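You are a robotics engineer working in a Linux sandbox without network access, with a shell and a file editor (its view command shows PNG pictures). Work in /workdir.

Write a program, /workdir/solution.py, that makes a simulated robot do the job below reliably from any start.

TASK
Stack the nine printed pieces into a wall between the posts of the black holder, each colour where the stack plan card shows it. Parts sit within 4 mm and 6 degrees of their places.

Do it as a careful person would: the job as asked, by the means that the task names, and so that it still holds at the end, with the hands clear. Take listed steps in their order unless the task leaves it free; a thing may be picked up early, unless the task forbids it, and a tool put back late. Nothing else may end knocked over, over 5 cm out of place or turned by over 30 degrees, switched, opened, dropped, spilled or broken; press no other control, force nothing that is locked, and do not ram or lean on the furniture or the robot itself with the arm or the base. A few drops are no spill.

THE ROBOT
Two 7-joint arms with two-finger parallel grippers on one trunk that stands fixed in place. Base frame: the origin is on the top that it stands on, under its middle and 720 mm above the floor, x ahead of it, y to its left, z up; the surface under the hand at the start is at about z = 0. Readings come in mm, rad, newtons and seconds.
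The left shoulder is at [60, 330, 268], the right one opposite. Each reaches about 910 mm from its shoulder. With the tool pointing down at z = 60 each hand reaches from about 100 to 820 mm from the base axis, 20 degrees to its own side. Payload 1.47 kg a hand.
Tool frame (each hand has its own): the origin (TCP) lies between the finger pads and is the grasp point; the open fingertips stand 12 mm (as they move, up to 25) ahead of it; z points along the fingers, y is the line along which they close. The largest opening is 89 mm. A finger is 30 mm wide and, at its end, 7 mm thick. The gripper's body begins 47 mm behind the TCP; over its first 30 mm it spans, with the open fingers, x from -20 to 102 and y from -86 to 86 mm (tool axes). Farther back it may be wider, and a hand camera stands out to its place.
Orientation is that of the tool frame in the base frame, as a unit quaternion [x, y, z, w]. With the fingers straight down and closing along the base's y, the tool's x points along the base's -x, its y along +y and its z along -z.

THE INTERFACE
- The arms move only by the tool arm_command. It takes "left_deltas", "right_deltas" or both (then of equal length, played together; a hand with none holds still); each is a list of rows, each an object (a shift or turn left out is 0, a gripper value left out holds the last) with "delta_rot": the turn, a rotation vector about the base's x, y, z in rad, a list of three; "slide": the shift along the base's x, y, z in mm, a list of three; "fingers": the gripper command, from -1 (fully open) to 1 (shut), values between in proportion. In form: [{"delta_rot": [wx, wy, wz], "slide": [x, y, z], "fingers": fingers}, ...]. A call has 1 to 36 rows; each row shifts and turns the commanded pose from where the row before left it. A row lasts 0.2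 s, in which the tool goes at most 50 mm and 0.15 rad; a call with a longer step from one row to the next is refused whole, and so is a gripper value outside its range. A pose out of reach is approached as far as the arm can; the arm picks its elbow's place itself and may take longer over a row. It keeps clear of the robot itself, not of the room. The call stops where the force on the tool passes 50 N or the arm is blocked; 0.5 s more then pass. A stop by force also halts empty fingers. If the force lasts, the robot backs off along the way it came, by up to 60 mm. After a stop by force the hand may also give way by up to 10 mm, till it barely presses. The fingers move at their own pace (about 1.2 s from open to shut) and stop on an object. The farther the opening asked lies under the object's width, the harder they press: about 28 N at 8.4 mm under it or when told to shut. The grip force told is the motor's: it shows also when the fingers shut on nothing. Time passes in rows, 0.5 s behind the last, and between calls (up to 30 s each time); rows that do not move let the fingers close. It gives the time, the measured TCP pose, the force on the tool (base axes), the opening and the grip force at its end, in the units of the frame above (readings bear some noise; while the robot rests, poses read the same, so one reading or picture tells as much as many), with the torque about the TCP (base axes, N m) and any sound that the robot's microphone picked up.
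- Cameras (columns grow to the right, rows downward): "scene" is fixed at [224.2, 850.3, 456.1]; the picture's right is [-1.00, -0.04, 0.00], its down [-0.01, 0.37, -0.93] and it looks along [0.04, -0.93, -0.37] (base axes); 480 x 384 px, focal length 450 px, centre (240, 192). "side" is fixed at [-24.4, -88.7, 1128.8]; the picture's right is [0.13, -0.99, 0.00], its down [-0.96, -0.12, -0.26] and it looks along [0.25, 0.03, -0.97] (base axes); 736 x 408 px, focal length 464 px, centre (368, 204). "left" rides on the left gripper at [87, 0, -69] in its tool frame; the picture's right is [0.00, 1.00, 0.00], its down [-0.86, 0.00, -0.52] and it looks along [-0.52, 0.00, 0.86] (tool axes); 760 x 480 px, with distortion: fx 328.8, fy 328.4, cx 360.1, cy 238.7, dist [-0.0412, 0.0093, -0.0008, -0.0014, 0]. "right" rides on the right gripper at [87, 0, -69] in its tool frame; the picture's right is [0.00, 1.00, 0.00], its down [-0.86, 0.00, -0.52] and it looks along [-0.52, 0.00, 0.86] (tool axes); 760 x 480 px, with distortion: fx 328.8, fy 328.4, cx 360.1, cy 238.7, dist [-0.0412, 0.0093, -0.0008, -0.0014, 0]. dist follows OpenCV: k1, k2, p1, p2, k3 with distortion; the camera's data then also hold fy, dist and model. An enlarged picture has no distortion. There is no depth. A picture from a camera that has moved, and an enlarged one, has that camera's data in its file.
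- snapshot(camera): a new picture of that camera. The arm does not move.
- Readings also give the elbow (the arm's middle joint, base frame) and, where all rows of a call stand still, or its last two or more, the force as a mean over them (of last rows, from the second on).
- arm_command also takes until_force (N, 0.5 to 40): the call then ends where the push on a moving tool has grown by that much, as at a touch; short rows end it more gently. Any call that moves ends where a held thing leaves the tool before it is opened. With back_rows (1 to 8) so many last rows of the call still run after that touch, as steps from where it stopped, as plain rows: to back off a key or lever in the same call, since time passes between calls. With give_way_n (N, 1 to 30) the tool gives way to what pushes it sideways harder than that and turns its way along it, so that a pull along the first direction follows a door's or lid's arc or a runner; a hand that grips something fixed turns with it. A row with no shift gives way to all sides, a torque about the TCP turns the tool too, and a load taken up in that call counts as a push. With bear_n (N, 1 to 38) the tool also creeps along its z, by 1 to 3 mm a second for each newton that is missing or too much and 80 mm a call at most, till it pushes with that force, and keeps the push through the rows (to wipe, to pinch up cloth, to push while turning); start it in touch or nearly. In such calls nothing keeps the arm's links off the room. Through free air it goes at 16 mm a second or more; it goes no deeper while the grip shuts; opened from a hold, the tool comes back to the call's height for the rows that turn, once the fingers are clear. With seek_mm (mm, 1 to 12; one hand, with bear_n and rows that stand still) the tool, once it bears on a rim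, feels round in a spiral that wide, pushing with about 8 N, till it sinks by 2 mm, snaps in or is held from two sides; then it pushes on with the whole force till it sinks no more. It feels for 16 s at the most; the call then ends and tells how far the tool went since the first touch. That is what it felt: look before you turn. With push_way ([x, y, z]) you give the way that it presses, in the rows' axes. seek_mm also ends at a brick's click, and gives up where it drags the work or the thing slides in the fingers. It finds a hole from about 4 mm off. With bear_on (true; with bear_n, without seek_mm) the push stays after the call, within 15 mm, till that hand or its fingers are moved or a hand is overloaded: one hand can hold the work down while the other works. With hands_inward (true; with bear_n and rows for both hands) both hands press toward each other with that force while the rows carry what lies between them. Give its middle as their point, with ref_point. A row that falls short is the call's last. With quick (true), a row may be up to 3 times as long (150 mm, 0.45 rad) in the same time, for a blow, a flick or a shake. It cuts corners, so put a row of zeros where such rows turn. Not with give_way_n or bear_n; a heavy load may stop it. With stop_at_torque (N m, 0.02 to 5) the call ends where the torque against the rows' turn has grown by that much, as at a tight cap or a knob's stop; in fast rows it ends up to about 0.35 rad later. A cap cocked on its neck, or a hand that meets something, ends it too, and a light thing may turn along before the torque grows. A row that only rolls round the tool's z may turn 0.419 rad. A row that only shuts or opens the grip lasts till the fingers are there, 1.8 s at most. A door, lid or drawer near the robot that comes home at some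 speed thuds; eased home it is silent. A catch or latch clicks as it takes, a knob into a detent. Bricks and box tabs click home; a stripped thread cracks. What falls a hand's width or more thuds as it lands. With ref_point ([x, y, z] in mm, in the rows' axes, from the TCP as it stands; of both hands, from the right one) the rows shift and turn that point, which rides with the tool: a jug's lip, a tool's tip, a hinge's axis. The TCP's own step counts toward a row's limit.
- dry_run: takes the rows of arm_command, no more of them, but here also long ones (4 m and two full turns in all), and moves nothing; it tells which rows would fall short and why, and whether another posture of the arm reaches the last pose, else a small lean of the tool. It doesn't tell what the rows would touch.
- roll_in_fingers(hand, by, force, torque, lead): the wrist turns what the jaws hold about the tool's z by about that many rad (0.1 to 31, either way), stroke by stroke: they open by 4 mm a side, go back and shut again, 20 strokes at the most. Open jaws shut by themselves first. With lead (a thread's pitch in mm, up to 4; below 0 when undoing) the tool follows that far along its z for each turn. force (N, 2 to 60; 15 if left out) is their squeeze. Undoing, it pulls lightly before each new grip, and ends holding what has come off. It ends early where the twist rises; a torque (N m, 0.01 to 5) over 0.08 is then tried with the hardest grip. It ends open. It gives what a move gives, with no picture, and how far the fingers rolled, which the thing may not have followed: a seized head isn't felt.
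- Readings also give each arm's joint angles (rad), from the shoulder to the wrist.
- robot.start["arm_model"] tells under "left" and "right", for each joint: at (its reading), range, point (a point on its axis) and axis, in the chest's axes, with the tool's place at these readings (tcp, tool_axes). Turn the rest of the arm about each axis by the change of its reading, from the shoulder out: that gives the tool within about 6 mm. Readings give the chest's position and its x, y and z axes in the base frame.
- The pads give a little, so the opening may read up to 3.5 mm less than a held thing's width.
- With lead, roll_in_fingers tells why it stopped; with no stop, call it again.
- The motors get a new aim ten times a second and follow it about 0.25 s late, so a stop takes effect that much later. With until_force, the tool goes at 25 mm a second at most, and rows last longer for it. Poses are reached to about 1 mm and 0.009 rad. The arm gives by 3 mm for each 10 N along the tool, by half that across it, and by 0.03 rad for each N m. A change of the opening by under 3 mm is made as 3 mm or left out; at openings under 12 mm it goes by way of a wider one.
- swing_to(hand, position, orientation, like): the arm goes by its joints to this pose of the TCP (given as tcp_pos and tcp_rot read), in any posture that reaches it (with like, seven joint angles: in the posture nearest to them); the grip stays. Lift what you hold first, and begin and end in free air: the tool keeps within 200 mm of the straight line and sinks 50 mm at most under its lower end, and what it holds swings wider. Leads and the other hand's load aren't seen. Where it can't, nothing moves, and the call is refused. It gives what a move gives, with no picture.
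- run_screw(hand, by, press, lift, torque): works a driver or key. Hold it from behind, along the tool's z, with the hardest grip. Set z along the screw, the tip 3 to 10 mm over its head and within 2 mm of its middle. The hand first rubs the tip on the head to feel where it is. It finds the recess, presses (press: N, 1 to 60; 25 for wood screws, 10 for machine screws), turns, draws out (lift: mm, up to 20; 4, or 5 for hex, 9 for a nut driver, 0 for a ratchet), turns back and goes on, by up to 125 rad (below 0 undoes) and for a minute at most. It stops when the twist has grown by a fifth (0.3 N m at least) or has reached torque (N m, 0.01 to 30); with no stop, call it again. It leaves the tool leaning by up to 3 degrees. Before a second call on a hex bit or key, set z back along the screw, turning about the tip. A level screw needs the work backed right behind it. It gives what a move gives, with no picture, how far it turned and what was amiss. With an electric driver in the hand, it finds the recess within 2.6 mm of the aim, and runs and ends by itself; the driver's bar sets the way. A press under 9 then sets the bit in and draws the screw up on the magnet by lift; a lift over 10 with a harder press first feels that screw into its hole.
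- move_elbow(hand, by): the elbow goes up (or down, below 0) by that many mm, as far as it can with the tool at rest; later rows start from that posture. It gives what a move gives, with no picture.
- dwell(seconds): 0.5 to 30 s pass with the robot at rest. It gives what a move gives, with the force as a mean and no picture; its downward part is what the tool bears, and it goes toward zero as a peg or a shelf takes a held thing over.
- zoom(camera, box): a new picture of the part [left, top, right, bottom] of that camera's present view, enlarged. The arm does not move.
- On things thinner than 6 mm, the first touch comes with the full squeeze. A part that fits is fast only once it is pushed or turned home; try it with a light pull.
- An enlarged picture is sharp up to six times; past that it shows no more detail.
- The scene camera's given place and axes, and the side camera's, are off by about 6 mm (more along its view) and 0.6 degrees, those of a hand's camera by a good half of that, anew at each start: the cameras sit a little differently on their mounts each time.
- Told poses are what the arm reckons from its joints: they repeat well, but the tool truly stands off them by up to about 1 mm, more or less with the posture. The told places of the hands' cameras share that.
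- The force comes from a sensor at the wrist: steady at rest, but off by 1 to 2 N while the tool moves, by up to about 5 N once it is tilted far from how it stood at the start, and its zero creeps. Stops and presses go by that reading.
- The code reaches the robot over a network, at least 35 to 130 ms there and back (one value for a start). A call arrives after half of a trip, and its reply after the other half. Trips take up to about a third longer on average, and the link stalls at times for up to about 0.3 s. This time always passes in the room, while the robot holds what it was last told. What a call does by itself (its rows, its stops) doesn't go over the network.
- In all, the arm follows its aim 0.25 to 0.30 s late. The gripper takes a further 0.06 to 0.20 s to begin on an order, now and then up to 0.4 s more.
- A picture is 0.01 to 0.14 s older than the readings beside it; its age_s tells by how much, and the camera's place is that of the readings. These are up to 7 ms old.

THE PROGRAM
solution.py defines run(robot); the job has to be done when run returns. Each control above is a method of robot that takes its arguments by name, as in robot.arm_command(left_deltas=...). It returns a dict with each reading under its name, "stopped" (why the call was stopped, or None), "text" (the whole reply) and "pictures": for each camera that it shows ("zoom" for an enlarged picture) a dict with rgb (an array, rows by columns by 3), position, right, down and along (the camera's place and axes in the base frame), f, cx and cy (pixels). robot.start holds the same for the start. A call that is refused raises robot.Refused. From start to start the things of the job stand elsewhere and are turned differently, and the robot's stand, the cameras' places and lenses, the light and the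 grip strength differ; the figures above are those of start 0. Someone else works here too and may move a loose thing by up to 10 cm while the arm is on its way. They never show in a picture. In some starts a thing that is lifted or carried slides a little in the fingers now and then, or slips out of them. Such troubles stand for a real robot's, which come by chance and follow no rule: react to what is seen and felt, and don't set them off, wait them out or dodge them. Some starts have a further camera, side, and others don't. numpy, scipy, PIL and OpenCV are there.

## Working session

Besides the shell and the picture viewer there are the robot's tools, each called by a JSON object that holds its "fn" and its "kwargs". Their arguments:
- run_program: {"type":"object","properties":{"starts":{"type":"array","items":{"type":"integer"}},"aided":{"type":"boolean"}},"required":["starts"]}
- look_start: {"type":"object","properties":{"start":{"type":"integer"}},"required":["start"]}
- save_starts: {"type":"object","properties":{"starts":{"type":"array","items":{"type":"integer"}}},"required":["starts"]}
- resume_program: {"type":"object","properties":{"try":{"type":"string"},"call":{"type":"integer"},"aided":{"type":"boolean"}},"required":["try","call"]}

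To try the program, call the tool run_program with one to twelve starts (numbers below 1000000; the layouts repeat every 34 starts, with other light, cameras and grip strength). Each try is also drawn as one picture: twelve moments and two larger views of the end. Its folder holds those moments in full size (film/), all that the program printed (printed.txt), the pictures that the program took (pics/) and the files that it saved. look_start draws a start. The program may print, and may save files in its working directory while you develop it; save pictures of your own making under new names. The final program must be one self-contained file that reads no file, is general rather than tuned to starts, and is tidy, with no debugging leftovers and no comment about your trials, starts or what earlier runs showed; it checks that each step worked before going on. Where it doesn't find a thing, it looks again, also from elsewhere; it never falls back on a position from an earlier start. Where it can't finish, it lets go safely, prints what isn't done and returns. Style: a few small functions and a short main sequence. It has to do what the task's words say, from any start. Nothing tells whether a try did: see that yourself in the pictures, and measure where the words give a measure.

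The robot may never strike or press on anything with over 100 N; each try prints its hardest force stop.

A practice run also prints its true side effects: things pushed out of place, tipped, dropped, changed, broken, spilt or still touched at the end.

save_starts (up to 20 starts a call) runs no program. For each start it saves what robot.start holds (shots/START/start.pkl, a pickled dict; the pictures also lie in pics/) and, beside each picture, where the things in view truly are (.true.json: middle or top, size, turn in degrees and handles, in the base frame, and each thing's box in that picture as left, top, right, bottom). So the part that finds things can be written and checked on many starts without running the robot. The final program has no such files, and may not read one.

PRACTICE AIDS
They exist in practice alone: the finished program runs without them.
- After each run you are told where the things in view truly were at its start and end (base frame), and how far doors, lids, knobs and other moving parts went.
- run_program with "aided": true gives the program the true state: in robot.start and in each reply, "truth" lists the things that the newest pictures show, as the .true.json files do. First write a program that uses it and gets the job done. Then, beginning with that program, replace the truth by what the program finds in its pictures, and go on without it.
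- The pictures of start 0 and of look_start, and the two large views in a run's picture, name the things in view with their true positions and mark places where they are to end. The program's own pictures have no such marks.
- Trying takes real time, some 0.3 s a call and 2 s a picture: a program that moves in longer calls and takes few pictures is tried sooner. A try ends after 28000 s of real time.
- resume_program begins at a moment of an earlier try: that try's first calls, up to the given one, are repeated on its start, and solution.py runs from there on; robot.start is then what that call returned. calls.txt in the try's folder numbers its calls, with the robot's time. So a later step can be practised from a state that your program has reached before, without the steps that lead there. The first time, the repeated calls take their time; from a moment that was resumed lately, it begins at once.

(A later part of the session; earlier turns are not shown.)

```bash
cd /workdir; cat parts/a_geometry.py parts/b_shapes.py parts/c_vision.py
```

```text
"""Builds the wall of nine pieces that the stack plan card shows.

The card, the holder and the pieces are found by fitting their shapes to the hand cameras'
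pictures. Each piece is stood up on the table, gripped anew by its two faces and lowered
into the wall by touch. Lengths are in mm. The frames of the card, the holder and the pieces
have x to the right, y away from the viewer and z up, as seen from the front.
"""
from dataclasses import dataclass, replace
from functools import partial
from itertools import product
from operator import itemgetter

import cv2
import numpy as np
from scipy.sparse.csgraph import dijkstra
from scipy.spatial import ConvexHull, Delaunay
from scipy.spatial.transform import Rotation
from scipy.special import softmax


class Trouble(Exception):
    """A step did not work out."""


# ---------------------------------------------------------------- poses and solids
# A pose is a 4 x 4 matrix. A solid is a box with rounded edges, kept as a 5 x 4 array:
# its pose, then its three half sizes and its radius. Leading axes hold many of either.

def frame(position=(0, 0, 0), rotation=np.eye(3)):
    position, rotation = np.asarray(position), np.asarray(rotation)
    pose = np.zeros(np.broadcast_shapes(position.shape[:-1], rotation.shape[:-2]) + (4, 4))
    pose[..., :3, :3], pose[..., :3, 3], pose[..., 3, 3] = rotation, position, 1
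    return pose


def shift(x=0, y=0, z=0):
    return frame(np.stack(np.broadcast_arrays(x, y, z), -1))


def turn(axis, degrees):
    vectors = np.outer(np.radians(degrees), np.eye(3)["xyz".index(axis)])
    return frame(rotation=Rotation.from_rotvec(vectors).as_matrix().reshape(np.shape(degrees) + (3, 3)))


def inverse(pose):
    back = pose[..., :3, :3].swapaxes(-1, -2)
    return frame(-(back @ pose[..., :3, 3:])[..., 0], back)


def apply(pose, points):
    return points @ pose[..., :3, :3].swapaxes(-1, -2) + pose[..., None, :3, 3]


def difference(start, goal):
    """The shift and the rotation vector, in base axes, that lead from start to goal."""
    rotation = goal[..., :3, :3] @ start[..., :3, :3].swapaxes(-1, -2)
    return np.concatenate([goal[..., :3, 3] - start[..., :3, 3], Rotation.from_matrix(rotation).as_rotvec()], -1)


def nudged(pose, step):
    return frame(pose[..., :3, 3] + step[..., :3], Rotation.from_rotvec(step[..., 3:]).as_matrix() @ pose[..., :3, :3])


def length(vectors):
    return np.linalg.norm(vectors, axis=-1)


def unit(vectors):
    return vectors / np.maximum(length(vectors), 1e-9)[..., None]


def grid(*axes):
    return np.stack(np.meshgrid(*axes, indexing="ij"), -1).reshape(-1, len(axes)).astype(float)


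def box(low, high, radius=0.0):
    low, high = np.array(low, float), np.array(high, float)
    return np.vstack([frame((low + high) / 2), [*abs(high - low) / 2, radius]])[None]


def balls(start, end, radius, count):
    return join(*[box(centre - radius, centre + radius, radius) for centre in np.linspace(start, end, count)])


def join(*groups):
    return np.concatenate(groups or [np.zeros((0, 5, 4))], -3)


def placed(pose, solids):
    poses = pose[..., None, :, :] @ solids[..., :4, :]
    return np.concatenate([poses, np.broadcast_to(solids[..., 4:, :], poses[..., :1, :].shape)], -2)


def grown(solids, by):
    solids = solids.copy()
    solids[..., 4, :] = np.maximum(solids[..., 4, :] + by, 0)
    return solids


def corners(solids):
    return apply(solids[:, :4], grid(*[(-1, 1)] * 3) * solids[:, None, 4, :3])


def ray_length(origin, rays, solids):
    """How far each unit ray runs before it meets a solid."""
    local = inverse(solids[:, :4])
    start, way = apply(local, origin[None]), rays @ solids[:, :3, :3] + 1e-12
    half = solids[:, None, 4, :3] * np.sign(way)
    enter, leave = ((-half - start) / way).max(-1), ((half - start) / way).min(-1)
    return np.where((enter < leave) & (enter > 0), enter, np.inf).min(0, initial=np.inf)


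def separation(solids, half):
    """A lower bound of the distance from each solid to the box with these half sizes at the origin."""
    centre, sides, radius = solids[:, :3, 3], solids[:, :3, :3], solids[:, 4, 3]
    own = sides.swapaxes(1, 2)
    axes = unit(np.concatenate([(centre - np.clip(centre, -half, half))[:, None], own, 0 * own + np.eye(3)]
                               + [np.cross(own, axis) for axis in np.eye(3)], 1))
    spread = (abs(axes @ sides) * (solids[:, 4, :3] - radius[:, None])[:, None]).sum(2)
    return (abs(axes @ centre[..., None])[..., 0] - abs(axes) @ half - spread).max(1) - radius


def clearance(groups, obstacles, enough=20.0):
    """The least gap between each group of solids and the obstacles, counted up to enough."""
    least = np.full(len(groups), enough)
    solids = groups.reshape(-1, 5, 4)
    centres = solids[:, :3, 3].copy()
    bounds = length(solids[:, 4, :3] - solids[:, 4, 3:]) + solids[:, 4, 3] + enough
    for local, (*half, radius) in zip(inverse(obstacles[:, :4]), obstacles[:, 4]):
        core = np.array(half) - radius
        outside = np.maximum(abs(apply(local, centres)) - core, 0)
        near = np.flatnonzero(np.einsum("ij,ij->i", outside, outside) < (bounds + radius) ** 2)
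        near = near[least[near // groups.shape[1]] > 0]
        if len(near):
            np.minimum.at(least, near // groups.shape[1], separation(placed(local, solids[near]), core) - radius)
    return least


# ---------------------------------------------------------------- the things of the job

PITCH, CUBE, COLUMNS, ROWS = 28.0, 27.0, 9, 4
PLATE = 8.0
HOLDER = join(box((-152, -38, 0), (152, 38, PLATE), 1), *[part for side in (-1, 1) for part in (
    box((side * 126.5, -18.5, PLATE), (side * 138.5, 18.5, 116)),
    box((side * 130.5, -18.5, 116), (side * 138.5, 18.5, 124)),
    box((-126.5, side * 14.5, PLATE), (126.5, side * 18.5, 14)))])
CARD_FACE, CARD_CELL, CARD_MARGIN = turn("x", -30), 38.0, 80.0
CARD = join(placed(CARD_FACE, box((-210, 0, 0), (210, 4, 305))), box((-205, 60, 0), (205, 195, 100)))
# The wall behind the card and the room for what hangs on it, in the card's frame.
BACK_WALL = join(box((-2000, 195, -100), (2000, 400, 1500)), box((-2000, 135, 470), (2000, 400, 1500)))
TABLE = box((-2000, -2000, -200), (2000, 2000, 0))
MAST = join(box((-47, -47, -40), (47, 47, 85), 30), box((-120, -30, 55), (75, 30, 108), 8),
            placed(shift(z=100) @ turn("y", -16), box((-20, -17, 0), (20, 17, 800), 12)),
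            box((-330, -130, 640), (-90, 130, 950), 20))
# Hue in degrees from and to, and the least saturation, once the table's colour is WOOD.
HUES = {"pink": (310, 356, 0.3), "red": (352, 372, 0.68), "orange": (13, 34, 0.77), "yellow": (37, 62, 0.62),
        "green": (80, 146, 0.4), "teal": (148, 196, 0.35), "blue": (200, 246, 0.35), "purple": (250, 308, 0.3)}
COLOURS = [*HUES, "white"]
LABELS = COLOURS + ["black", "wood"]
WOOD = np.array([172.0, 130.0, 91.0])


@dataclass(eq=False)
class Thing:
    colour: str
    shape: np.ndarray
    pose: np.ndarray = None
    slot: np.ndarray = None     # a piece's place in the holder's frame
    seated: bool = False

    @property
    def solids(self):
        return join() if self.pose is None else placed(self.pose, self.shape)


def piece_from_plan(colour, plan):
    rows, columns = np.nonzero(plan == colour)
    cells = np.c_[(columns - (COLUMNS - 1) / 2) * PITCH, 0 * rows, PLATE + CUBE / 2 + rows * PITCH]
    middle = cells.mean(0)
    cubes = [box(cell - CUBE / 2, cell + CUBE / 2, 1) for cell in cells - middle]
    return Thing(colour, join(*cubes), slot=frame(middle))


def symmetries(shape):
    """The turns that bring a piece's outline onto itself."""
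    cells = shape[:, :3, 3]
    turns = [turn("y", quarter) @ turn("z", half) for quarter in (0, 90, 180, 270) for half in (0, 180)]
    return np.array([t for t in turns if length(apply(t, cells)[:, None] - cells).min(1).max() < 1])


def rests(shape):
    """The poses in which a piece rests on the table, each with the lean (rad) that would tip it."""
    found = [(shift(z=CUBE / 2) @ turn("x", side), 1.0) for side in (-90, 90)]
    profile = corners(shape).reshape(-1, 3)[:, ::2]
    hull = profile[ConvexHull(profile).vertices]
    for first, second in zip(hull, np.roll(hull, -1, 0)):
        along = unit(second - first)
        height = first @ (along[1], -along[0])
        lean = np.arctan2(min(-first @ along, second @ along), height)
        if lean > 0.1:
            found.append((shift(z=height) @ turn("y", np.degrees(np.arctan2(along[1], along[0]))), lean))
    return found


# ---------------------------------------------------------------- seeing

BOX_EDGES = np.array([edge for edge in product((-1, 0, 1), repeat=3) if edge.count(0) == 1])
# How far (mm, rad) a fit may move each kind of unknown.
ON_TABLE = np.diag([8, 8, 0.05, 5e-4, 5e-4, 0.2])
ANYHOW = np.diag([8, 8, 8, 0.2, 0.2, 0.2])
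FIXED = np.zeros((6, 6))
IN_FINGERS = (5, 0.3, 5, 0.004, 0.15, 0.004)
IN_WALL = (0.5, 0.5, 0.3, 0.003, 0.01, 0.01)
ARM_ERROR = (0.4, 0.4, 0.4, 7e-4, 7e-4, 7e-4)
MOUNT_ERROR = (3, 3, 3, 0.006, 0.006, 0.006)


def freedom(pose, spreads):
    """Spreads along and about a pose's own axes, as a matrix in base axes."""
    return np.kron(np.eye(2), pose[:3, :3]) * spreads


def table_colour(rgb):
    hue, saturation, value = cv2.split(cv2.cvtColor(rgb.astype(np.float32), cv2.COLOR_RGB2HSV))
    wood = (hue > 8) & (hue < 45) & (saturation > 0.3) & (saturation < 0.75) & (value > 80)
    return np.median(rgb[wood], 0) if wood.any() else WOOD


def label_pixels(rgb):
    hue, saturation, value = cv2.split(cv2.cvtColor(cv2.GaussianBlur(rgb, (0, 0), 0.8), cv2.COLOR_RGB2HSV))
    labels = np.full(hue.shape, LABELS.index("wood"), np.uint8)
    labels[saturation < 0.3] = LABELS.index("white")
    labels[value < 62] = LABELS.index("black")
    for index, (low, high, least) in enumerate(HUES.values()):
        vivid = (saturation > least) & (saturation * value > (30 if low < 70 or low > 300 else 14))
        labels[vivid & ((hue - low) % 360 < high - low)] = index
    return labels


class View:
    """A picture without distortion or colour cast, and the solids that may hide things in it."""

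    def __init__(self, picture, wood, blockers, mount=np.eye(4)):
        self.lens = np.array([[picture["f"], 0, picture["cx"] - 0.5],
                              [0, picture.get("fy", picture["f"]), picture["cy"] - 0.5], [0, 0, 1]])
        rgb = cv2.undistort(picture["rgb"], self.lens, np.array(picture.get("dist", np.zeros(5)), float))
        self.rgb = (rgb * (WOOD / wood)).astype(np.float32)
        self.labels = label_pixels(self.rgb)
        self.size = np.array(self.labels.shape[::-1])
        axes = Rotation.from_matrix(np.c_[picture["right"], picture["down"], picture["along"]])
        self.told = self.pose = frame(picture["position"], axes.as_matrix()) @ mount
        self.blockers = blockers

    @property
    def eye(self):
        return self.pose[:3, 3]

    def project(self, points):
        seen = (points - self.eye) @ (self.pose[:3, :3] @ self.lens.T)
        return np.where(seen[..., 2:] > 10, seen[..., :2] / np.maximum(seen[..., 2:], 10), -1e3)

    def shows(self, pixels):
        return ((pixels > 2) & (pixels < self.size - 3)).all(-1)

    def rays(self, pixels):
        return unit(np.c_[pixels, np.ones(len(pixels))] @ (self.pose[:3, :3] @ np.linalg.inv(self.lens)).T)

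    def sees(self, points, others=join()):
        free = ray_length(self.eye, unit(points - self.eye), join(self.blockers, others))
        return self.shows(self.project(points)) & (free > length(points - self.eye) - 3)

    def hidden(self, others=join()):
        """The mask of the pixels that blockers or other solids cover."""
        columns, rows = self.size // 6
        rays = self.rays((grid(range(rows), range(columns))[:, ::-1] + 0.5) * self.size / (columns, rows))
        covered = np.isfinite(ray_length(self.eye, rays, join(self.blockers, others))).reshape(rows, columns)
        return cv2.resize(covered.astype(np.float32), tuple(self.size)) > 0.5

    def sample(self, image, points):
        """The image's values where the points appear, 0 outside of it."""
        pixels = np.clip(np.rint(self.project(points)), -1, self.size).astype(int)
        return np.pad(image, (0, 1))[pixels[..., 1], pixels[..., 0]]


def outline(solids, eye):
    """Points on the outline of some solids as seen from eye, with their outward normals."""
    core = solids[:, 4, :3] - solids[:, 4, 3:]
    facing = BOX_EDGES * apply(inverse(solids[:, :4]), eye[None]) > core[:, None]
    which, edge = np.nonzero(facing.sum(2) == 1)
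    counts = np.ceil((core[which] * (BOX_EDGES[edge] == 0)).sum(1) / 2.5).astype(int)
    spots = np.concatenate([(2 * np.arange(count) + 1) / count - 1 for count in counts])
    which, edge = np.repeat(which, counts), BOX_EDGES[np.repeat(edge, counts)]
    offset, along, outward = (np.einsum("nij,nj->ni", solids[which, :3, :3], vectors) for vectors in (
        np.where(edge, edge, spots[:, None]) * core[which], 1.0 * (edge == 0), edge))
    points = solids[which, :3, 3] + offset
    normals = unit(np.cross(points - eye, along))
    normals *= np.sign((normals * outward).sum(1))[:, None]
    points += normals * solids[which, 4, 3:]
    outer = np.isinf(ray_length(eye, unit(points + 2 * normals - eye), grown(solids, 0.5)))
    return points[outer], normals[outer]


def edge_offsets(view, thing, others, reach):
    """The visible outline points and normals, how far outside of each the picture has the
    thing's edge (NaN where it has none within reach), and the size of a pixel there."""
    points, normals = outline(thing.solids, view.eye)
    seen = view.sees(points, others) & view.sees(points - 2 * normals, others)
    points, normals = points[seen], normals[seen]
    pixel = (points - view.eye) @ view.pose[:3, 2] / view.lens[0, 0]
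    if not seen.any():
        return points, normals, pixel, pixel
    steps = np.arange(-32, 33)
    spans = np.maximum(reach, 5 * pixel)[:, None] * steps / 24
    where = view.project(points[:, None] + spans[..., None] * normals[:, None]).astype(np.float32)
    labels = cv2.remap(view.labels, where, None, cv2.INTER_NEAREST, borderMode=cv2.BORDER_REPLICATE)
    colours = cv2.remap(view.rgb, where, None, cv2.INTER_LINEAR, borderMode=cv2.BORDER_REPLICATE)
    apart = steps - steps[:, None]
    drop = (labels == LABELS.index(thing.colour)) @ (np.sign(apart) * (abs(apart) <= 8) * (abs(steps) <= 24) / 8)
    best = (drop - 0.008 * abs(steps)).argmax(1)
    change = length(np.gradient(colours, axis=1)) ** 3 * (abs(apart[best]) <= 10) + 1e-9
    offsets = (change * spans).sum(1) / change.sum(1)
    return points, normals, np.where(drop[np.arange(len(best)), best] > 0.6, offsets, np.nan), pixel


def support(view, thing, others):
    """How many points of a thing's visible outline the picture bears out, and how many there are."""
    _, _, offsets, pixel = edge_offsets(view, thing, others, 1.5)
    return int((abs(offsets) < 0.5 + pixel).sum()), len(offsets)


def lever(points, normals, pose):
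    return np.c_[normals, np.cross(points - pose[:3, 3], normals)]


def adjust(views, freedoms, others=join(), reaches=(8, 5, 3, 1.5, 1.5), arm_error=0.0, mount_error=0.0):
    """Moves things and cameras, as far as each is free to, till the outlines lie on the edges seen.
    Returns the correction that the views' camera mount needs."""
    things = list(freedoms)
    starts = [item.pose for item in things + views]
    unknown = np.zeros((len(starts) + 1, 6))
    for reach in reaches:
        system, pull = np.eye(unknown.size), -unknown.ravel()
        for (i, thing), (j, view) in product(enumerate(things), enumerate(views, len(things))):
            cover = join(others, *[other.solids for other in things if other is not thing])
            found = edge_offsets(view, thing, cover, reach)
            points, normals, offsets, pixel = (part[np.isfinite(found[2])] for part in found)
            slopes = np.zeros((len(points),) + unknown.shape)
            slopes[:, i] = lever(points, normals, thing.pose) @ freedoms[thing]
            slopes[:, j] = -lever(points, normals, view.pose) @ freedom(view.pose, arm_error)
            slopes[:, -1] = -lever(points, normals, view.pose) @ freedom(view.pose, mount_error)
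            slopes, noise = slopes.reshape(len(points), unknown.size), 0.15 + 0.5 * pixel
            weights = 1 / noise ** 2 / (1 + (offsets / np.maximum(noise, 0.5 * reach - 0.5)) ** 2) ** 2
            system += slopes.T * weights @ slopes
            pull += slopes.T * weights @ offsets
        unknown += np.linalg.solve(system, pull).reshape(-1, 6)
        mount = nudged(np.eye(4), unknown[-1] * mount_error)
        for item, start, step in zip(things + views, starts, unknown):
            item.pose = (nudged(start, freedoms[item] @ step) if item in freedoms
                         else start @ mount @ nudged(np.eye(4), step * arm_error))
    return mount


def agreement(evidence, poses):
    """How well each pose suits the evidence: triples of a view, votes for its pixels and model points."""
    return sum(view.sample(votes, apply(poses, points)).mean(-1) for view, votes, points in evidence)


def best_placing(evidence, places, step, rest=np.eye(4)):
    """The pose on the table that suits the evidence best, sought from a grid of x, y and heading."""
    def poses(rows):
        return shift(rows[:, 0], rows[:, 1]) @ turn("z", rows[:, 2]) @ rest

    for scale in (0.5, 0.25, 0.12, 0.06, 0):
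        scores = np.concatenate([agreement(evidence, poses(places[i:i + 4000])) for i in range(0, len(places), 4000)])
        best = places[np.argsort(-scores)[:6]]
        places = (best[:, None] + grid(*[(-1, 0, 1)] * 3) * step * scale).reshape(-1, 3)
    return poses(best)[0], scores.max()


def find_pattern(views, pattern, step, others=join()):
    """The pose on the table at which the views show the pattern's colours at its points, or None."""
    evidence, coverage = [], []
    for view in views:
        free = 1 - view.hidden(others).astype(np.int8)
        for names, points in pattern:
            evidence.append((view, (2 * np.isin(LABELS, names).astype(np.int8) - 1)[view.labels] * free, points))
            coverage.append((view, free, points))
    places = grid(np.arange(100, 800, step[0]), np.arange(-600, 601, step[1]), np.arange(-180, 1, step[2]))
    pose, score = best_placing(evidence, places, step)
    return pose if score > max(0.6 * len(pattern), 0.5 * agreement(coverage, pose)) else None


def card_cells():
    across, up = (np.arange(COLUMNS) - (COLUMNS - 1) / 2) * CARD_CELL, CARD_MARGIN + (np.arange(ROWS) + 0.5) * CARD_CELL
    return grid(up, [0], across)[:, ::-1]


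def find_card(views):
    paper = np.r_[grid(range(-180, 181, 60), [0], (18, 60, 248)), grid((-198, 198), [0], range(40, 300, 50))]
    drawn = np.r_[grid(range(-180, 181, 90), [0], [75]), grid((-178, 178), [0], (110, 160, 210))]
    pattern = [(list(HUES), card_cells()), (["white"], paper), (["black"], drawn)]
    return find_pattern(views, [(names, apply(CARD_FACE, points)) for names, points in pattern], (20, 20, 7.5))


def find_holder(views, card):
    body = np.r_[grid((-140, -90, -40, 40, 90, 140), (-26, 26), [PLATE]), grid((-132, 132), [0], (40, 75, 110))]
    around = np.r_[grid(range(-140, 141, 56), (-58, 58), [0]), grid((-172, 172), (-30, 30), [0])]
    return find_pattern(views, [(["black"], body), (["wood"], around)], (20, 20, 7.5), card.solids)


def read_plan(views, card):
    """The colour of each cell on the card, bottom row first; None unless each colour has four."""
    spots = apply(card.pose @ CARD_FACE, (card_cells()[:, None] + grid((-8, 0, 8), [0], (-8, 0, 8))).reshape(-1, 3))
    votes = sum(np.eye(len(LABELS))[view.sample(view.labels, spots)] * view.sees(spots)[:, None] for view in views)
    votes = votes.reshape(ROWS, COLUMNS, -1, len(LABELS)).sum(2)[..., :len(COLOURS)]
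    plan = np.array(COLOURS)[votes.argmax(2)]
    return plan if votes.max(2).min() >= 5 and all((plan == colour).sum() == 4 for colour in COLOURS) else None


def blobs(view, mask):
    """Where on the table the largest piece-sized patches of a mask lie."""
    _, _, stats, middles = cv2.connectedComponentsWithStats(
        cv2.morphologyEx(mask.astype(np.uint8), cv2.MORPH_CLOSE, np.ones((5, 5))))
    rays = view.rays(middles[1:])
    distance = (CUBE / 2 - view.eye[2]) / np.minimum(rays[:, 2], -1e-3)
    area = stats[1:, cv2.CC_STAT_AREA] * (distance / view.lens[0, 0]) ** 2 * (rays @ view.pose[:3, 2]) ** 3
    likely = np.flatnonzero((area > 1200) & (area < 16000) & (distance < 750) & (rays[:, 2] < -0.35))
    return (view.eye + rays * distance[:, None])[likely[np.argsort(abs(area[likely] - 4000))[:3]]]


def find_piece(view, piece, others):
    """The pose of a loose piece in a view, or None."""
    mask = view.labels == LABELS.index(piece.colour)
    if not len(blobs(view, mask)):
        return None
    free = ~view.hidden(others)
    votes = (mask.astype(np.int8) - (view.labels == LABELS.index("wood"))) * free
    evidence = [(view, votes, corners(grown(piece.shape, -3)).reshape(-1, 3))]
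    found = []
    for middle in blobs(view, mask & free):
        guesses = []
        for rest, _ in rests(piece.shape):
            spot = middle + (view.eye - middle) * (rest[2, 3] - middle[2]) / (view.eye[2] - middle[2])
            places = grid(range(-16, 17, 8), range(-16, 17, 8), range(0, 360, 15)) + (*spot[:2], 0)
            guesses.append(best_placing(evidence, places, (8, 8, 15), rest))
        for pose, score in guesses:
            if score > max(0.45, max(other for _, other in guesses) - 0.15):
                trial = Thing(piece.colour, piece.shape, pose)
                adjust([view], {trial: ON_TABLE}, others)
                good, total = support(view, trial, others)
                if good > max(35, 0.7 * total):
                    found.append((good / (total + 10) + 0.03 * abs(pose[2, 1]), trial.pose))
    return max(found, key=lambda entry: entry[0])[1] if found else None
```

```bash
cd /workdir; cat parts/d_arm.py parts/e_job.py
```

```text
# ---------------------------------------------------------------- the arms

WIDE_OPEN, PLAY = 88.8, 16.0
HAND = join(box((-25, -55, -43), (25, 55, -85), 8), box((-42, -58, -85), (42, 58, -180), 20),
            box((-61, -21, -79), (-30, 21, -129), 4), box((69, -19, -61), (117, 19, -111), 12),
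            box((36, -10, -88), (85, 10, -132), 8))


def fingertip(opening):
    """How far the fingertips stand ahead of the TCP."""
    return np.sqrt(55.0 ** 2 - (opening / 2 - 9) ** 2) - 30


def fingers(shut, opened):
    """The room that the fingers take up between two openings, in the tool frame."""
    inner, outer, tip = shut / 2, opened / 2, fingertip(shut)
    one = join(box((-15.5, inner, tip), (15.5, outer + 7, tip - 14)),
               box((-16, inner, tip - 12), (16, outer + 14, tip - 40)),
               box((-16, inner + 2, tip - 36), (16, outer + 26, tip - 72), 5),
               box((-8, outer + 20, tip - 52), (8, min(86, outer + 50), -95), 5))
    return join(one, placed(turn("z", 180), one))


def link_solids(side):
    """Balls that cover each link of the arm as it stands with all joints at zero."""
    chains = {1: [((0, 80, 0), (0, 75, 117), 50, 3), ((0, 0, 112), (0, 0, 172), 50, 2)],
              2: [((0, 0, 227), (52, 30, 293), 50, 2)],
              3: [((52, -55, 293), (-25, -50, 387), 48, 3), ((-25, 0, 372), (-25, 0, 477), 46, 3)],
              4: [((-25, -35, 532), (-25, -42, 635), 44, 3)],
              5: [((-25, 20, 635), (-95, 0, 622), 48, 2), ((-60, 10, 645), (-101, 0, 675), 46, 2)]}
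    flip = np.array([1, -side, 1])
    return {link: join(*[balls(start * flip, end * flip, *size) for start, end, *size in rows])
            for link, rows in chains.items()}


class Arm:
    """One arm's kinematics, shape, controls and camera. Both arms share the newest readings."""

    def __init__(self, robot, name, readings):
        self.robot, self.name, self.readings = robot, name, readings
        self.side = 1 if name == "left" else -1
        model, chest = robot.start["arm_model"][name], np.array(robot.start["chest position"])
        self.at, (self.low, self.high) = np.array(model["at"]), np.array(model["range"]).T
        self.points, self.axes = model["point"] + chest, unit(np.array(model["axis"]))
        self.tool_at = frame(model["tcp"] + chest, Rotation.from_matrix(np.transpose(model["tool_axes"])).as_matrix())
        self.shoulder = self.points[0]
        upright = inverse(self.links(np.zeros((1, 7)))[0]) @ frame(self.shoulder)
        self.shapes = {link: placed(upright[link], solids) for link, solids in link_solids(self.side).items()}
        self.column = placed(shift(*self.shoulder[:2]), join(
            box((-52, -52, -60), (52, 52, 325), 52), box((-110, -25, 0), (0, 25, 65)),
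            *[placed(turn("z", angle), box((-64, -27, 0), (64, 27, 12))) for angle in (0, 45, 90, 135)]))
        self.woods = [table_colour(robot.start["pictures"][name]["rgb"])]
        self.mount = np.eye(4)
        self.camera = inverse(self.pose) @ View(robot.start["pictures"][name], WOOD, join()).pose
        self.home = self.posture

    @property
    def pose(self):
        rotation = Rotation.from_quat(self.readings[self.name + "_tcp_rot"]).as_matrix()
        return frame(self.readings[self.name + "_tcp_pos"], rotation)

    @property
    def posture(self):
        return np.array(self.readings[self.name + "_joint angles"])

    @property
    def opening(self):
        return self.readings[self.name + "_gripper_width"]

    def links(self, postures):
        turns = Rotation.from_rotvec(((postures - self.at)[..., None] * self.axes).reshape(-1, 3))
        turns = turns.as_matrix().reshape(-1, 7, 3, 3)
        links = frame(self.points - (turns @ self.points[..., None])[..., 0], turns)
        for joint in range(1, 7):
            links[:, joint] = links[:, joint - 1] @ links[:, joint]
        return links

    def tools(self, postures):
        return self.links(postures)[:, 6] @ self.tool_at

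    def plain_postures(self, goals):
        """Postures with the elbow up that face the goals."""
        wrist = (goals @ shift(z=-247))[:, :3, 3] - self.shoulder
        postures = np.tile([0, 0, 0, 2, 0, 1.15, 0], (len(goals), 1))
        postures[:, 0] = np.arctan2(wrist[:, 1], wrist[:, 0]) * self.axes[0, 2]
        rest = inverse(self.tools(postures)) @ goals
        roll = np.arctan2(rest[:, 1, 0] - rest[:, 0, 1], rest[:, 0, 0] + rest[:, 1, 1])
        postures[:, 6] = roll * (self.axes[6] @ self.tool_at[:3, 2])
        return postures

    def solve(self, goals, near=None):
        """Postures that reach the goals, and how strained each is (infinite if out of reach)."""
        postures = self.plain_postures(goals) if near is None else near + np.zeros((len(goals), 7))
        for _ in range(10 if near is None else 5):
            links = self.links(postures)
            tools = links[:, 6] @ self.tool_at
            axes = (links[..., :3, :3] @ self.axes[..., None])[..., 0]
            levers = tools[:, None, :3, 3] - apply(links, self.points[:, None])[:, :, 0]
            slopes = np.concatenate([np.cross(axes, levers) / 300, axes], 2)
            square = slopes.swapaxes(1, 2) @ slopes + 1e-3 * np.eye(6)
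            error = difference(tools, goals) / (300, 300, 300, 1, 1, 1)
            step = (slopes @ np.linalg.solve(square, error[..., None]))[..., 0]
            postures += step / np.maximum(1, abs(step).max(1, keepdims=True) / 0.5)
        if near is None:
            postures[:, 6] = (postures[:, 6] + np.pi) % (2 * np.pi) - np.pi
        room = np.minimum(postures - self.low, self.high - postures).min(1)
        room = np.minimum(room, np.sqrt(np.linalg.eigvalsh(square)[:, 0]) - 0.04)
        return postures, np.where((length(error) < 2e-3) & (room > 0.08), 0.15 / np.maximum(room, 0.08), np.inf)

    def solids(self, posture):
        links = self.links(posture[None])[0]
        hand = placed(links[6] @ self.tool_at, join(HAND, fingers(self.opening, self.opening)))
        return join(self.column, hand, *[placed(links[link], shape) for link, shape in self.shapes.items()])

    def clearance(self, postures, carried, obstacles):
        """The least gap to the obstacles and to itself; carried are the fingers and their load."""
        links = self.links(postures)
        parts = {link: placed(links[:, link], shape) for link, shape in self.shapes.items()}
        hand = join(*[placed(links[:, 6] @ self.tool_at, solids) for solids in (HAND, carried)])
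        outer = join(hand, parts[5], parts[4])
        return np.min([clearance(join(outer, parts[3], parts[2], parts[1]), obstacles),
                       clearance(outer, self.column, 28) - 8,
                       clearance(placed(inverse(links[:, 1]), outer), self.shapes[1]),
                       clearance(placed(inverse(links[:, 3]), hand), self.shapes[3])], 0)

    def call(self, control, **arguments):
        try:
            reply = getattr(self.robot, control)(**arguments)
        except self.robot.Refused as refusal:
            raise Trouble(f"{control} was refused: {refusal}") from refusal
        self.readings.update(reply)
        return reply

    def slide(self, goal, pace=30.0, **options):
        """Moves the tool straight to the goal at pace mm a row; tells why if it was stopped."""
        way = difference(self.pose, goal)
        count = int(min(36, max(length(way[:3]) / pace, length(way[3:]) / 0.12) + 1))
        row = {"slide": (way[:3] / count).tolist(), "delta_rot": (way[3:] / count).tolist()}
        return self.call("arm_command", **{self.name + "_deltas": [row] * count}, **options)["stopped"]

    def swing(self, posture):
        goal = self.tools(posture[None])[0]
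        return self.call("swing_to", hand=self.name, position=goal[:3, 3].tolist(), like=posture.tolist(),
                         orientation=Rotation.from_matrix(goal[:3, :3]).as_quat().tolist())["stopped"]

    def set_opening(self, opening):
        if abs(opening - self.opening) > 3:
            self.call("arm_command", **{self.name + "_deltas": [{"fingers": 1 - 2 * min(opening / WIDE_OPEN, 1)}]})


# ---------------------------------------------------------------- what is known of the scene

class Scene:
    def __init__(self, robot):
        readings = dict(robot.start)
        self.arms = [Arm(robot, name, readings) for name in ("left", "right")]
        self.card, self.holder = Thing("white", CARD), Thing("black", HOLDER)
        self.pieces = []
        self.area = None        # the part of the table that things were seen to stand on
        self.random = np.random.default_rng(0)

    def other(self, arm):
        return self.arms[arm is self.arms[0]]

    def furniture(self):
        known = [] if self.card.pose is None else [grown(self.card.solids, 7), placed(self.card.pose, BACK_WALL)]
        return join(grown(MAST, 8), *known)

    def things(self, *without):
        return join(*[thing.solids for thing in [self.holder, *self.pieces] if thing not in without])

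    def obstacles(self, arm, piece=None, other_at_home=False):
        other = self.other(arm)
        body = grown(other.solids(other.home if other_at_home else other.posture), 10)
        return join(TABLE, self.furniture(), self.things(piece), body)

    def view(self, picture, arm=None):
        blockers = grown(join(MAST, *[each.solids(each.posture) for each in self.arms]), 3)
        blockers = blockers[length(blockers[:, :3, 3] - picture["position"]) > 60]
        if arm is None:
            return View(picture, table_colour(picture["rgb"]), blockers)
        arm.woods.append(table_colour(picture["rgb"]))
        return View(picture, np.median(arm.woods, 0), blockers, arm.mount)

    def snapshot(self, arm):
        return self.view(arm.call("snapshot", camera=arm.name)["pictures"][arm.name], arm)

    def watch(self, view, held=None):
        """Brings the loose pieces' poses up to date with a view, and returns those that it shows."""
        seen = []
        for piece in self.pieces:
            if piece.seated or piece is held:
                continue
            others = join(self.furniture(), self.things(piece, held))
            trial, good, total = Thing(piece.colour, piece.shape, piece.pose), 0, 0
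            if piece.pose is not None and support(view, trial, others)[1] > 40:
                adjust([view], {trial: ON_TABLE}, others)
                good, total = support(view, trial, others)
            pose = trial.pose if good > max(35, 0.65 * total) else find_piece(view, piece, others)
            if pose is not None and (piece.pose is None or total or piece.colour != "white"):
                piece.pose = pose
                seen.append(piece)
            elif total > 50 and good < 0.2 * total:
                piece.pose = None
        return seen


# ---------------------------------------------------------------- travelling

def swing_is_clear(arm, first, last, gaps, end_gaps):
    """Whether the straight way between two postures is free and one that swing_to takes."""
    shares = np.linspace(0, 1, int(length((last - first) * (2, 2, 2, 2, 1, 1, 0.5)) / 0.05) + 3)
    postures = first + np.outer(shares, last - first)
    spots = arm.tools(postures)[:, :3, 3]
    straight = spots[0] + np.outer(shares, spots[-1] - spots[0])
    if length(spots - straight).max() > 160 or spots[:, 2].min() < straight[:, 2].min() - 35:
        return False
    ramp = np.arange(len(shares)) - 1.5
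    return (gaps(postures) > np.minimum(12, np.minimum(end_gaps[0] + ramp, end_gaps[1] + ramp[::-1]))).all()


def find_way(scene, arm, goal, carried, piece):
    """Postures to swing through to the goal, above all that lies on the table."""
    obstacles = join(placed(shift(z=CUBE), TABLE), scene.obstacles(arm, piece))
    ends = np.array([arm.posture, goal])
    raised = [arm.solve(shift(z=height) @ arm.tools(ends), ends)[0] for height in (60, 130, 220)]
    mixed = ends[0] + scene.random.random((120, 7)) * (ends[1] - ends[0]) + scene.random.normal(0, 0.25, (120, 7))
    mixed[:, 1:6] += scene.random.random((120, 1)) * ((-0.5, 0, 2, 0, 1.6) - mixed[:, 1:6])
    nodes = np.vstack([ends, np.clip(np.vstack([*raised, mixed]), arm.low + 0.1, arm.high - 0.1)])
    gaps = partial(arm.clearance, carried=carried, obstacles=obstacles)
    room = gaps(nodes)
    costs = abs(nodes[:, None] - nodes).max(2) + 0.3 * length(nodes[:, None] - nodes) + 1
    costs[:, 2:] *= room[2:] > 15
    checked = set()
    for _ in range(400):
        before, route = dijkstra(costs, indices=0, return_predecessors=True)[1], [1]
        if before[1] < 0:
            break
        while route[0]:
            route.insert(0, before[route[0]])
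        for leg in zip(route, route[1:]):
            if leg not in checked and not swing_is_clear(arm, *nodes[list(leg)], gaps, room[list(leg)]):
                costs[leg] = 0
                break
            checked.add(leg)
        else:
            return nodes[route[1:]]
    raise Trouble(f"the {arm.name} arm has no free way")


def travel(scene, arm, goal, piece=None):
    """Swings an arm, with the piece that it holds, to a posture."""
    if abs(arm.posture - goal).max() < 0.3 and abs(arm.pose - arm.tools(goal[None])[0])[:3, :3].max() < 0.02 \
            and length((arm.pose - arm.tools(goal[None])[0])[:3, 3]) < 3:
        return
    carried = fingers(arm.opening, arm.opening)
    if piece:
        carried = join(carried, placed(inverse(arm.pose), grown(piece.solids, 3)))
    for posture in find_way(scene, arm, goal, carried, piece):
        stopped = arm.swing(posture)
        if stopped:
            raise Trouble(f"the {arm.name} arm was stopped: {stopped}")


def choose_home(scene, arm):
    """A folded posture, turned away from the work, in which an arm waits for the other."""
    postures = np.tile([0, -0.6, 0, 2.3, 0, 1.45, 0], (5, 1))
    postures[:, 0] = np.radians([95, 110, 125, 140, 155]) * arm.side * arm.axes[0, 2]
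    gaps = arm.clearance(postures, fingers(0, WIDE_OPEN), grown(scene.furniture(), 30))
    return postures[gaps.argmax()]


def make_room(scene, arm):
    other = scene.other(arm)
    travel(scene, other, other.home)


def look_at(scene, target, arms, distance=360.0, unlike=(), side=(0, 0, 1)):
    """Aims a hand's camera at a point, if it can from the given side and turned unlike the given views."""
    count, options = 500, []
    toward = unit(unit(np.array(side)) + scene.random.normal(0, 0.35, (count, 3)) * (1, 1, 0))
    right = unit(np.cross(toward, scene.random.normal(size=(count, 3))))
    cameras = frame(target + distance * toward, np.stack([right, np.cross(right, toward), -toward], 2))
    wishes = 12 * (1 - toward @ unit(np.array(side))) + sum(4 * (right @ view.pose[:3, 0]) for view in unlike)
    for arm in arms:
        postures, strain = arm.solve(cameras @ inverse(arm.camera))
        costs = wishes + strain + 0.5 * abs(postures - arm.posture).max(1)
        gaps = arm.clearance(postures, fingers(0, WIDE_OPEN), grown(scene.obstacles(arm, other_at_home=True), 15))
        options += [(cost, arm, posture) for cost, posture in zip(costs[gaps > 15], postures[gaps > 15]) if cost < np.inf]
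    if not options:
        raise Trouble("no hand can look there")
    _, arm, posture = min(options, key=itemgetter(0))
    make_room(scene, arm)
    travel(scene, arm, posture)
    return scene.snapshot(arm)


# ---------------------------------------------------------------- planning the handling

GRIP = np.dtype([("pose", float, (4, 4)), ("width", float), ("cost", float)])
BACK_OFF, LIFT = 70.0, 50.0


@dataclass
class Move:
    """One pick and place; a target of None is the piece's slot in the wall."""
    cost: float
    arm: Arm
    grip: np.void
    target: np.ndarray = None


def make_grips(shape):
    """The tool poses, in a piece's frame, in which both pads bear squarely on it."""
    found, cells = [], shape[:, :3, 3]
    pad = grid(np.linspace(-13, 13, 7), [0], np.linspace(-12, 21, 9))
    rim = np.r_[pad, grid((-19, 19), [0], range(-44, 29, 8)), grid((-9, 0, 9), [0], (28, -24, -44))]
    for axis, base in enumerate((turn("z", 90), frame(), turn("x", 90))):
        for angle in range(0, 360, 15):
            tools = base @ turn("y", angle) @ frame(grid(np.arange(-42, 43, 3.5), [0], np.arange(-54, 20, 3)))
            across = [k for k in range(3) if k != axis]
            over = (abs(apply(tools, rim)[:, :, None, across] - cells[:, across]) < CUBE / 2 + 0.5).all(-1)
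            low, high = np.where(over, cells[:, axis], 99).min(2), np.where(over, cells[:, axis], -99).max(2)
            bears = ((low == low.min(1)[:, None]) & (high == high.max(1)[:, None]) & over.any(2))[:, :len(pad)]
            grips, share = np.zeros(len(tools), GRIP), bears.mean(1)
            middle = (apply(tools, pad) * bears[..., None]).mean(1) / np.maximum(share, 0.01)[:, None]
            tools[:, axis, 3] = (low.min(1) + high.max(1)) / 2
            grips["pose"], grips["width"] = tools, high.max(1) - low.min(1) + CUBE
            grips["cost"] = 0.6 / np.maximum(share, 0.01) + length(middle[:, across]) / 25
            clear = apply(inverse(tools), corners(shape).reshape(-1, 3))[..., 2].min(1) > -38
            found.append(grips[clear & (share > 0.22) & (grips["width"] < 60)])
    grips = np.concatenate(found * 2)
    grips["pose"][len(grips) // 2:] @= turn("z", 180)
    return grips


def finger_room(grips):
    narrow, wide = (fingers(width, width + PLAY) for width in (CUBE, CUBE + PITCH))
    return np.where((grips["width"] > 40)[:, None, None, None], wide, narrow)


def rated(grips, pose, obstacles, tilt_cost=1.0):
    """Those grips that leave the hand free with the piece at a pose, with their costs raised to suit."""
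    tilt = np.degrees(np.arccos(np.clip(-(pose @ grips["pose"])[:, 2, 2], -1, 1)))
    grips, tilt = grips[tilt < 65], tilt[tilt < 65]
    hands = join(*[placed(pose @ grips["pose"], solids) for solids in (HAND, finger_room(grips))])
    lowest = hands[..., 2, 3] - (abs(hands[..., 2, :3]) * (hands[..., 4, :3] - hands[..., 4, 3:])).sum(-1)
    above = (lowest - hands[..., 4, 3]).min(1) > 3
    grips, gaps = grips[above], clearance(hands[above], obstacles, 10.0)
    grips["cost"] += tilt_cost * (tilt[above] / 45) ** 2 + 4 / np.maximum(gaps, 1)
    return grips[gaps > 2.5]


def varied(grips, each=2):
    """The best few grips of each direction."""
    grips = grips[np.argsort(grips["cost"])]
    _, kinds = np.unique(np.rint(grips["pose"][:, :3, :3] * 19.3).astype(int), axis=0, return_inverse=True)
    return grips[sorted(index for kind in set(kinds) for index in np.flatnonzero(kinds == kind)[:each])]


def way_out(scene, piece, in_wall):
    """The shifts that take a held piece from its place into free air."""
    if not in_wall:
        return [shift(z=LIFT)]
    cubes = apply(piece.slot, piece.shape[:, :3, 3])
    near = [cube[2] for other in scene.pieces if other.seated and other is not piece
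            for cube in apply(other.slot, other.shape[:, :3, 3]) if abs(cube[0] - cubes[:, 0]).min() < 1.5 * PITCH]
    rise = max(near, default=0) + PITCH + 12 - cubes[:, 2].min()
    aside = -8 * np.sign(piece.slot[0, 3])
    return [frame(scene.holder.pose[:3, :3] @ step) for step in ((0, 0, rise), (aside, 0, rise), (aside, -60, rise + 10))]


def strain_at(scene, arm, piece, poses, grips, in_wall=False):
    """The cost for an arm of coming to, holding and leaving a piece at these poses; infinite where it can't."""
    obstacles = scene.obstacles(arm, piece, other_at_home=True)[1:]
    tools, room = poses @ grips["pose"], finger_room(grips)
    goals = [tools, tools @ shift(z=-BACK_OFF), tools @ shift(z=-BACK_OFF / 3)]
    goals += [step @ tools for step in way_out(scene, piece, in_wall)[::2]]
    postures, costs = arm.solve(tools) if len(grips) else (None, np.zeros(0))
    for goal in goals:
        left = np.flatnonzero(costs < np.inf)
        if len(left):
            reached, strain = arm.solve(goal[left], postures[left])
            gaps = arm.clearance(reached, room[left], obstacles)
            costs[left] = np.maximum(costs[left], np.where(gaps > 2, strain + 8 / np.maximum(gaps, 2), np.inf))
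    return costs


def holds(scene, piece, pose, grips, in_wall=False):
    """The moves, still without a target, in which an arm can hold the piece at a pose."""
    grips = varied(grips)
    return [Move(cost + grip["cost"], arm, grip) for arm in scene.arms
            for grip, cost in zip(grips, strain_at(scene, arm, piece, pose, grips, in_wall)) if cost < np.inf]


def free_places(scene, piece, count):
    """Random poses on the table with room for a piece, and a cost for lying far off the direct way."""
    spots = apply(scene.holder.pose, grid(range(-480, 481, 20), range(-300, 201, 20), [0]))
    spots = spots[scene.area.find_simplex(spots[:, :2]) >= 0]
    fixed = join(scene.furniture(), scene.things(piece), *[arm.column for arm in scene.arms])
    spots = spots[clearance(placed(frame(spots), box((-58, -58, -58), (58, 58, 130), 58)), fixed) > 5]
    spots = scene.random.choice(spots, count)
    detour = length(spots - piece.pose[:3, 3]) + length(spots - (scene.holder.pose @ piece.slot)[:3, 3])
    return frame(spots) @ turn("z", scene.random.uniform(0, 360, count)), detour / 600


def tried_at(scene, piece, moves, places, costs):
    """Draws one of the moves for each place, the cheap ones more often, and adds its cost there."""
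    own = np.array([move.cost for move in moves])
    drawn = scene.random.choice(len(moves), len(places), p=softmax(-0.7 * own))
    costs, grips = costs + own[drawn], np.array([move.grip for move in moves], GRIP)[drawn]
    for arm in scene.arms:
        mine = np.array([move.arm is arm for move in moves])[drawn] & (costs < np.inf)
        costs[mine] += strain_at(scene, arm, piece, places[mine], grips[mine])
    return [moves[index] for index in drawn], costs


def plan_regrip(scene, piece, picks, ends, count):
    """The best move that stands a piece on the table so that it can go on from there into the wall."""
    best = Move(np.inf, None, None)
    for rest, lean in rests(piece.shape):
        lasts = holds(scene, piece, scene.holder.pose @ piece.slot, rated(ends, rest, join()), True)
        firsts = [replace(move, target=twin) for twin in symmetries(piece.shape) if lasts
                  for move in holds(scene, piece, piece.pose, rated(picks, rest @ twin, join()))]
        if firsts:
            places, costs = free_places(scene, piece, count)
            firsts, costs = tried_at(scene, piece, [replace(move, grip=moved_grip(move.target, move.grip))
                                                    for move in firsts], places @ rest, costs + 0.3 / lean)
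            lasts, costs = tried_at(scene, piece, lasts, places @ rest, costs)
            costs += [0.7 * (first.arm is not last.arm) for first, last in zip(firsts, lasts)]
            if costs.min() < best.cost:
                first, place = firsts[costs.argmin()], places[costs.argmin()] @ rest
                best = Move(costs.min(), first.arm, moved_grip(inverse(first.target), first.grip), place @ first.target)
    return best if best.arm else None


def moved_grip(twin, grip):
    return np.array((twin @ grip["pose"], grip["width"], grip["cost"]), GRIP)[()]


def plan_shift(scene, piece, moves_for_rest, count=300):
    """The best move that lays a piece down in a roomy place."""
    best = Move(np.inf, None, None)
    for rest, lean in rests(piece.shape):
        moves = moves_for_rest(rest)
        if moves:
            places, costs = free_places(scene, piece, count)
            probe = placed(places, box((-50, -50, -30), (50, 50, 160), 50))
            fixed = join(scene.furniture(), scene.things(piece), *[grown(arm.column, 130) for arm in scene.arms])
            costs += 0.3 / lean - clearance(probe, fixed, 100.0) / 25
            moves, costs = tried_at(scene, piece, moves, places @ rest, costs)
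            if costs.min() < best.cost:
                best = replace(moves[costs.argmin()], cost=costs.min(), target=places[costs.argmin()] @ rest)
    if not best.arm:
        raise Trouble("no hand can move it")
    return best


def plan_move(scene, piece, grips):
    """The next move for a piece: into the wall, else upright for a new grip, else to a better place."""
    fixed, slot = join(scene.furniture(), scene.things(piece)), scene.holder.pose @ piece.slot
    by_faces = grips[abs(grips["pose"][:, 1, 1]) > 0.9]
    ends, direct = rated(by_faces, slot, fixed, 2.0), []
    for twin in symmetries(piece.shape):
        for move in holds(scene, piece, piece.pose @ twin, rated(ends, piece.pose @ twin, fixed)):
            move.cost += strain_at(scene, move.arm, piece, slot, move.grip[None], True)[0]
            direct += [(move.cost, move, piece.pose @ twin)] * bool(move.cost < np.inf)
    if direct:
        _, move, piece.pose = min(direct, key=itemgetter(0))
        return move
    picks = rated(grips, piece.pose, fixed)
    return (plan_regrip(scene, piece, picks, ends, 500) or plan_regrip(scene, piece, picks, ends, 2000)
            or plan_shift(scene, piece, lambda rest: holds(scene, piece, piece.pose, rated(picks, rest, join()))))
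```

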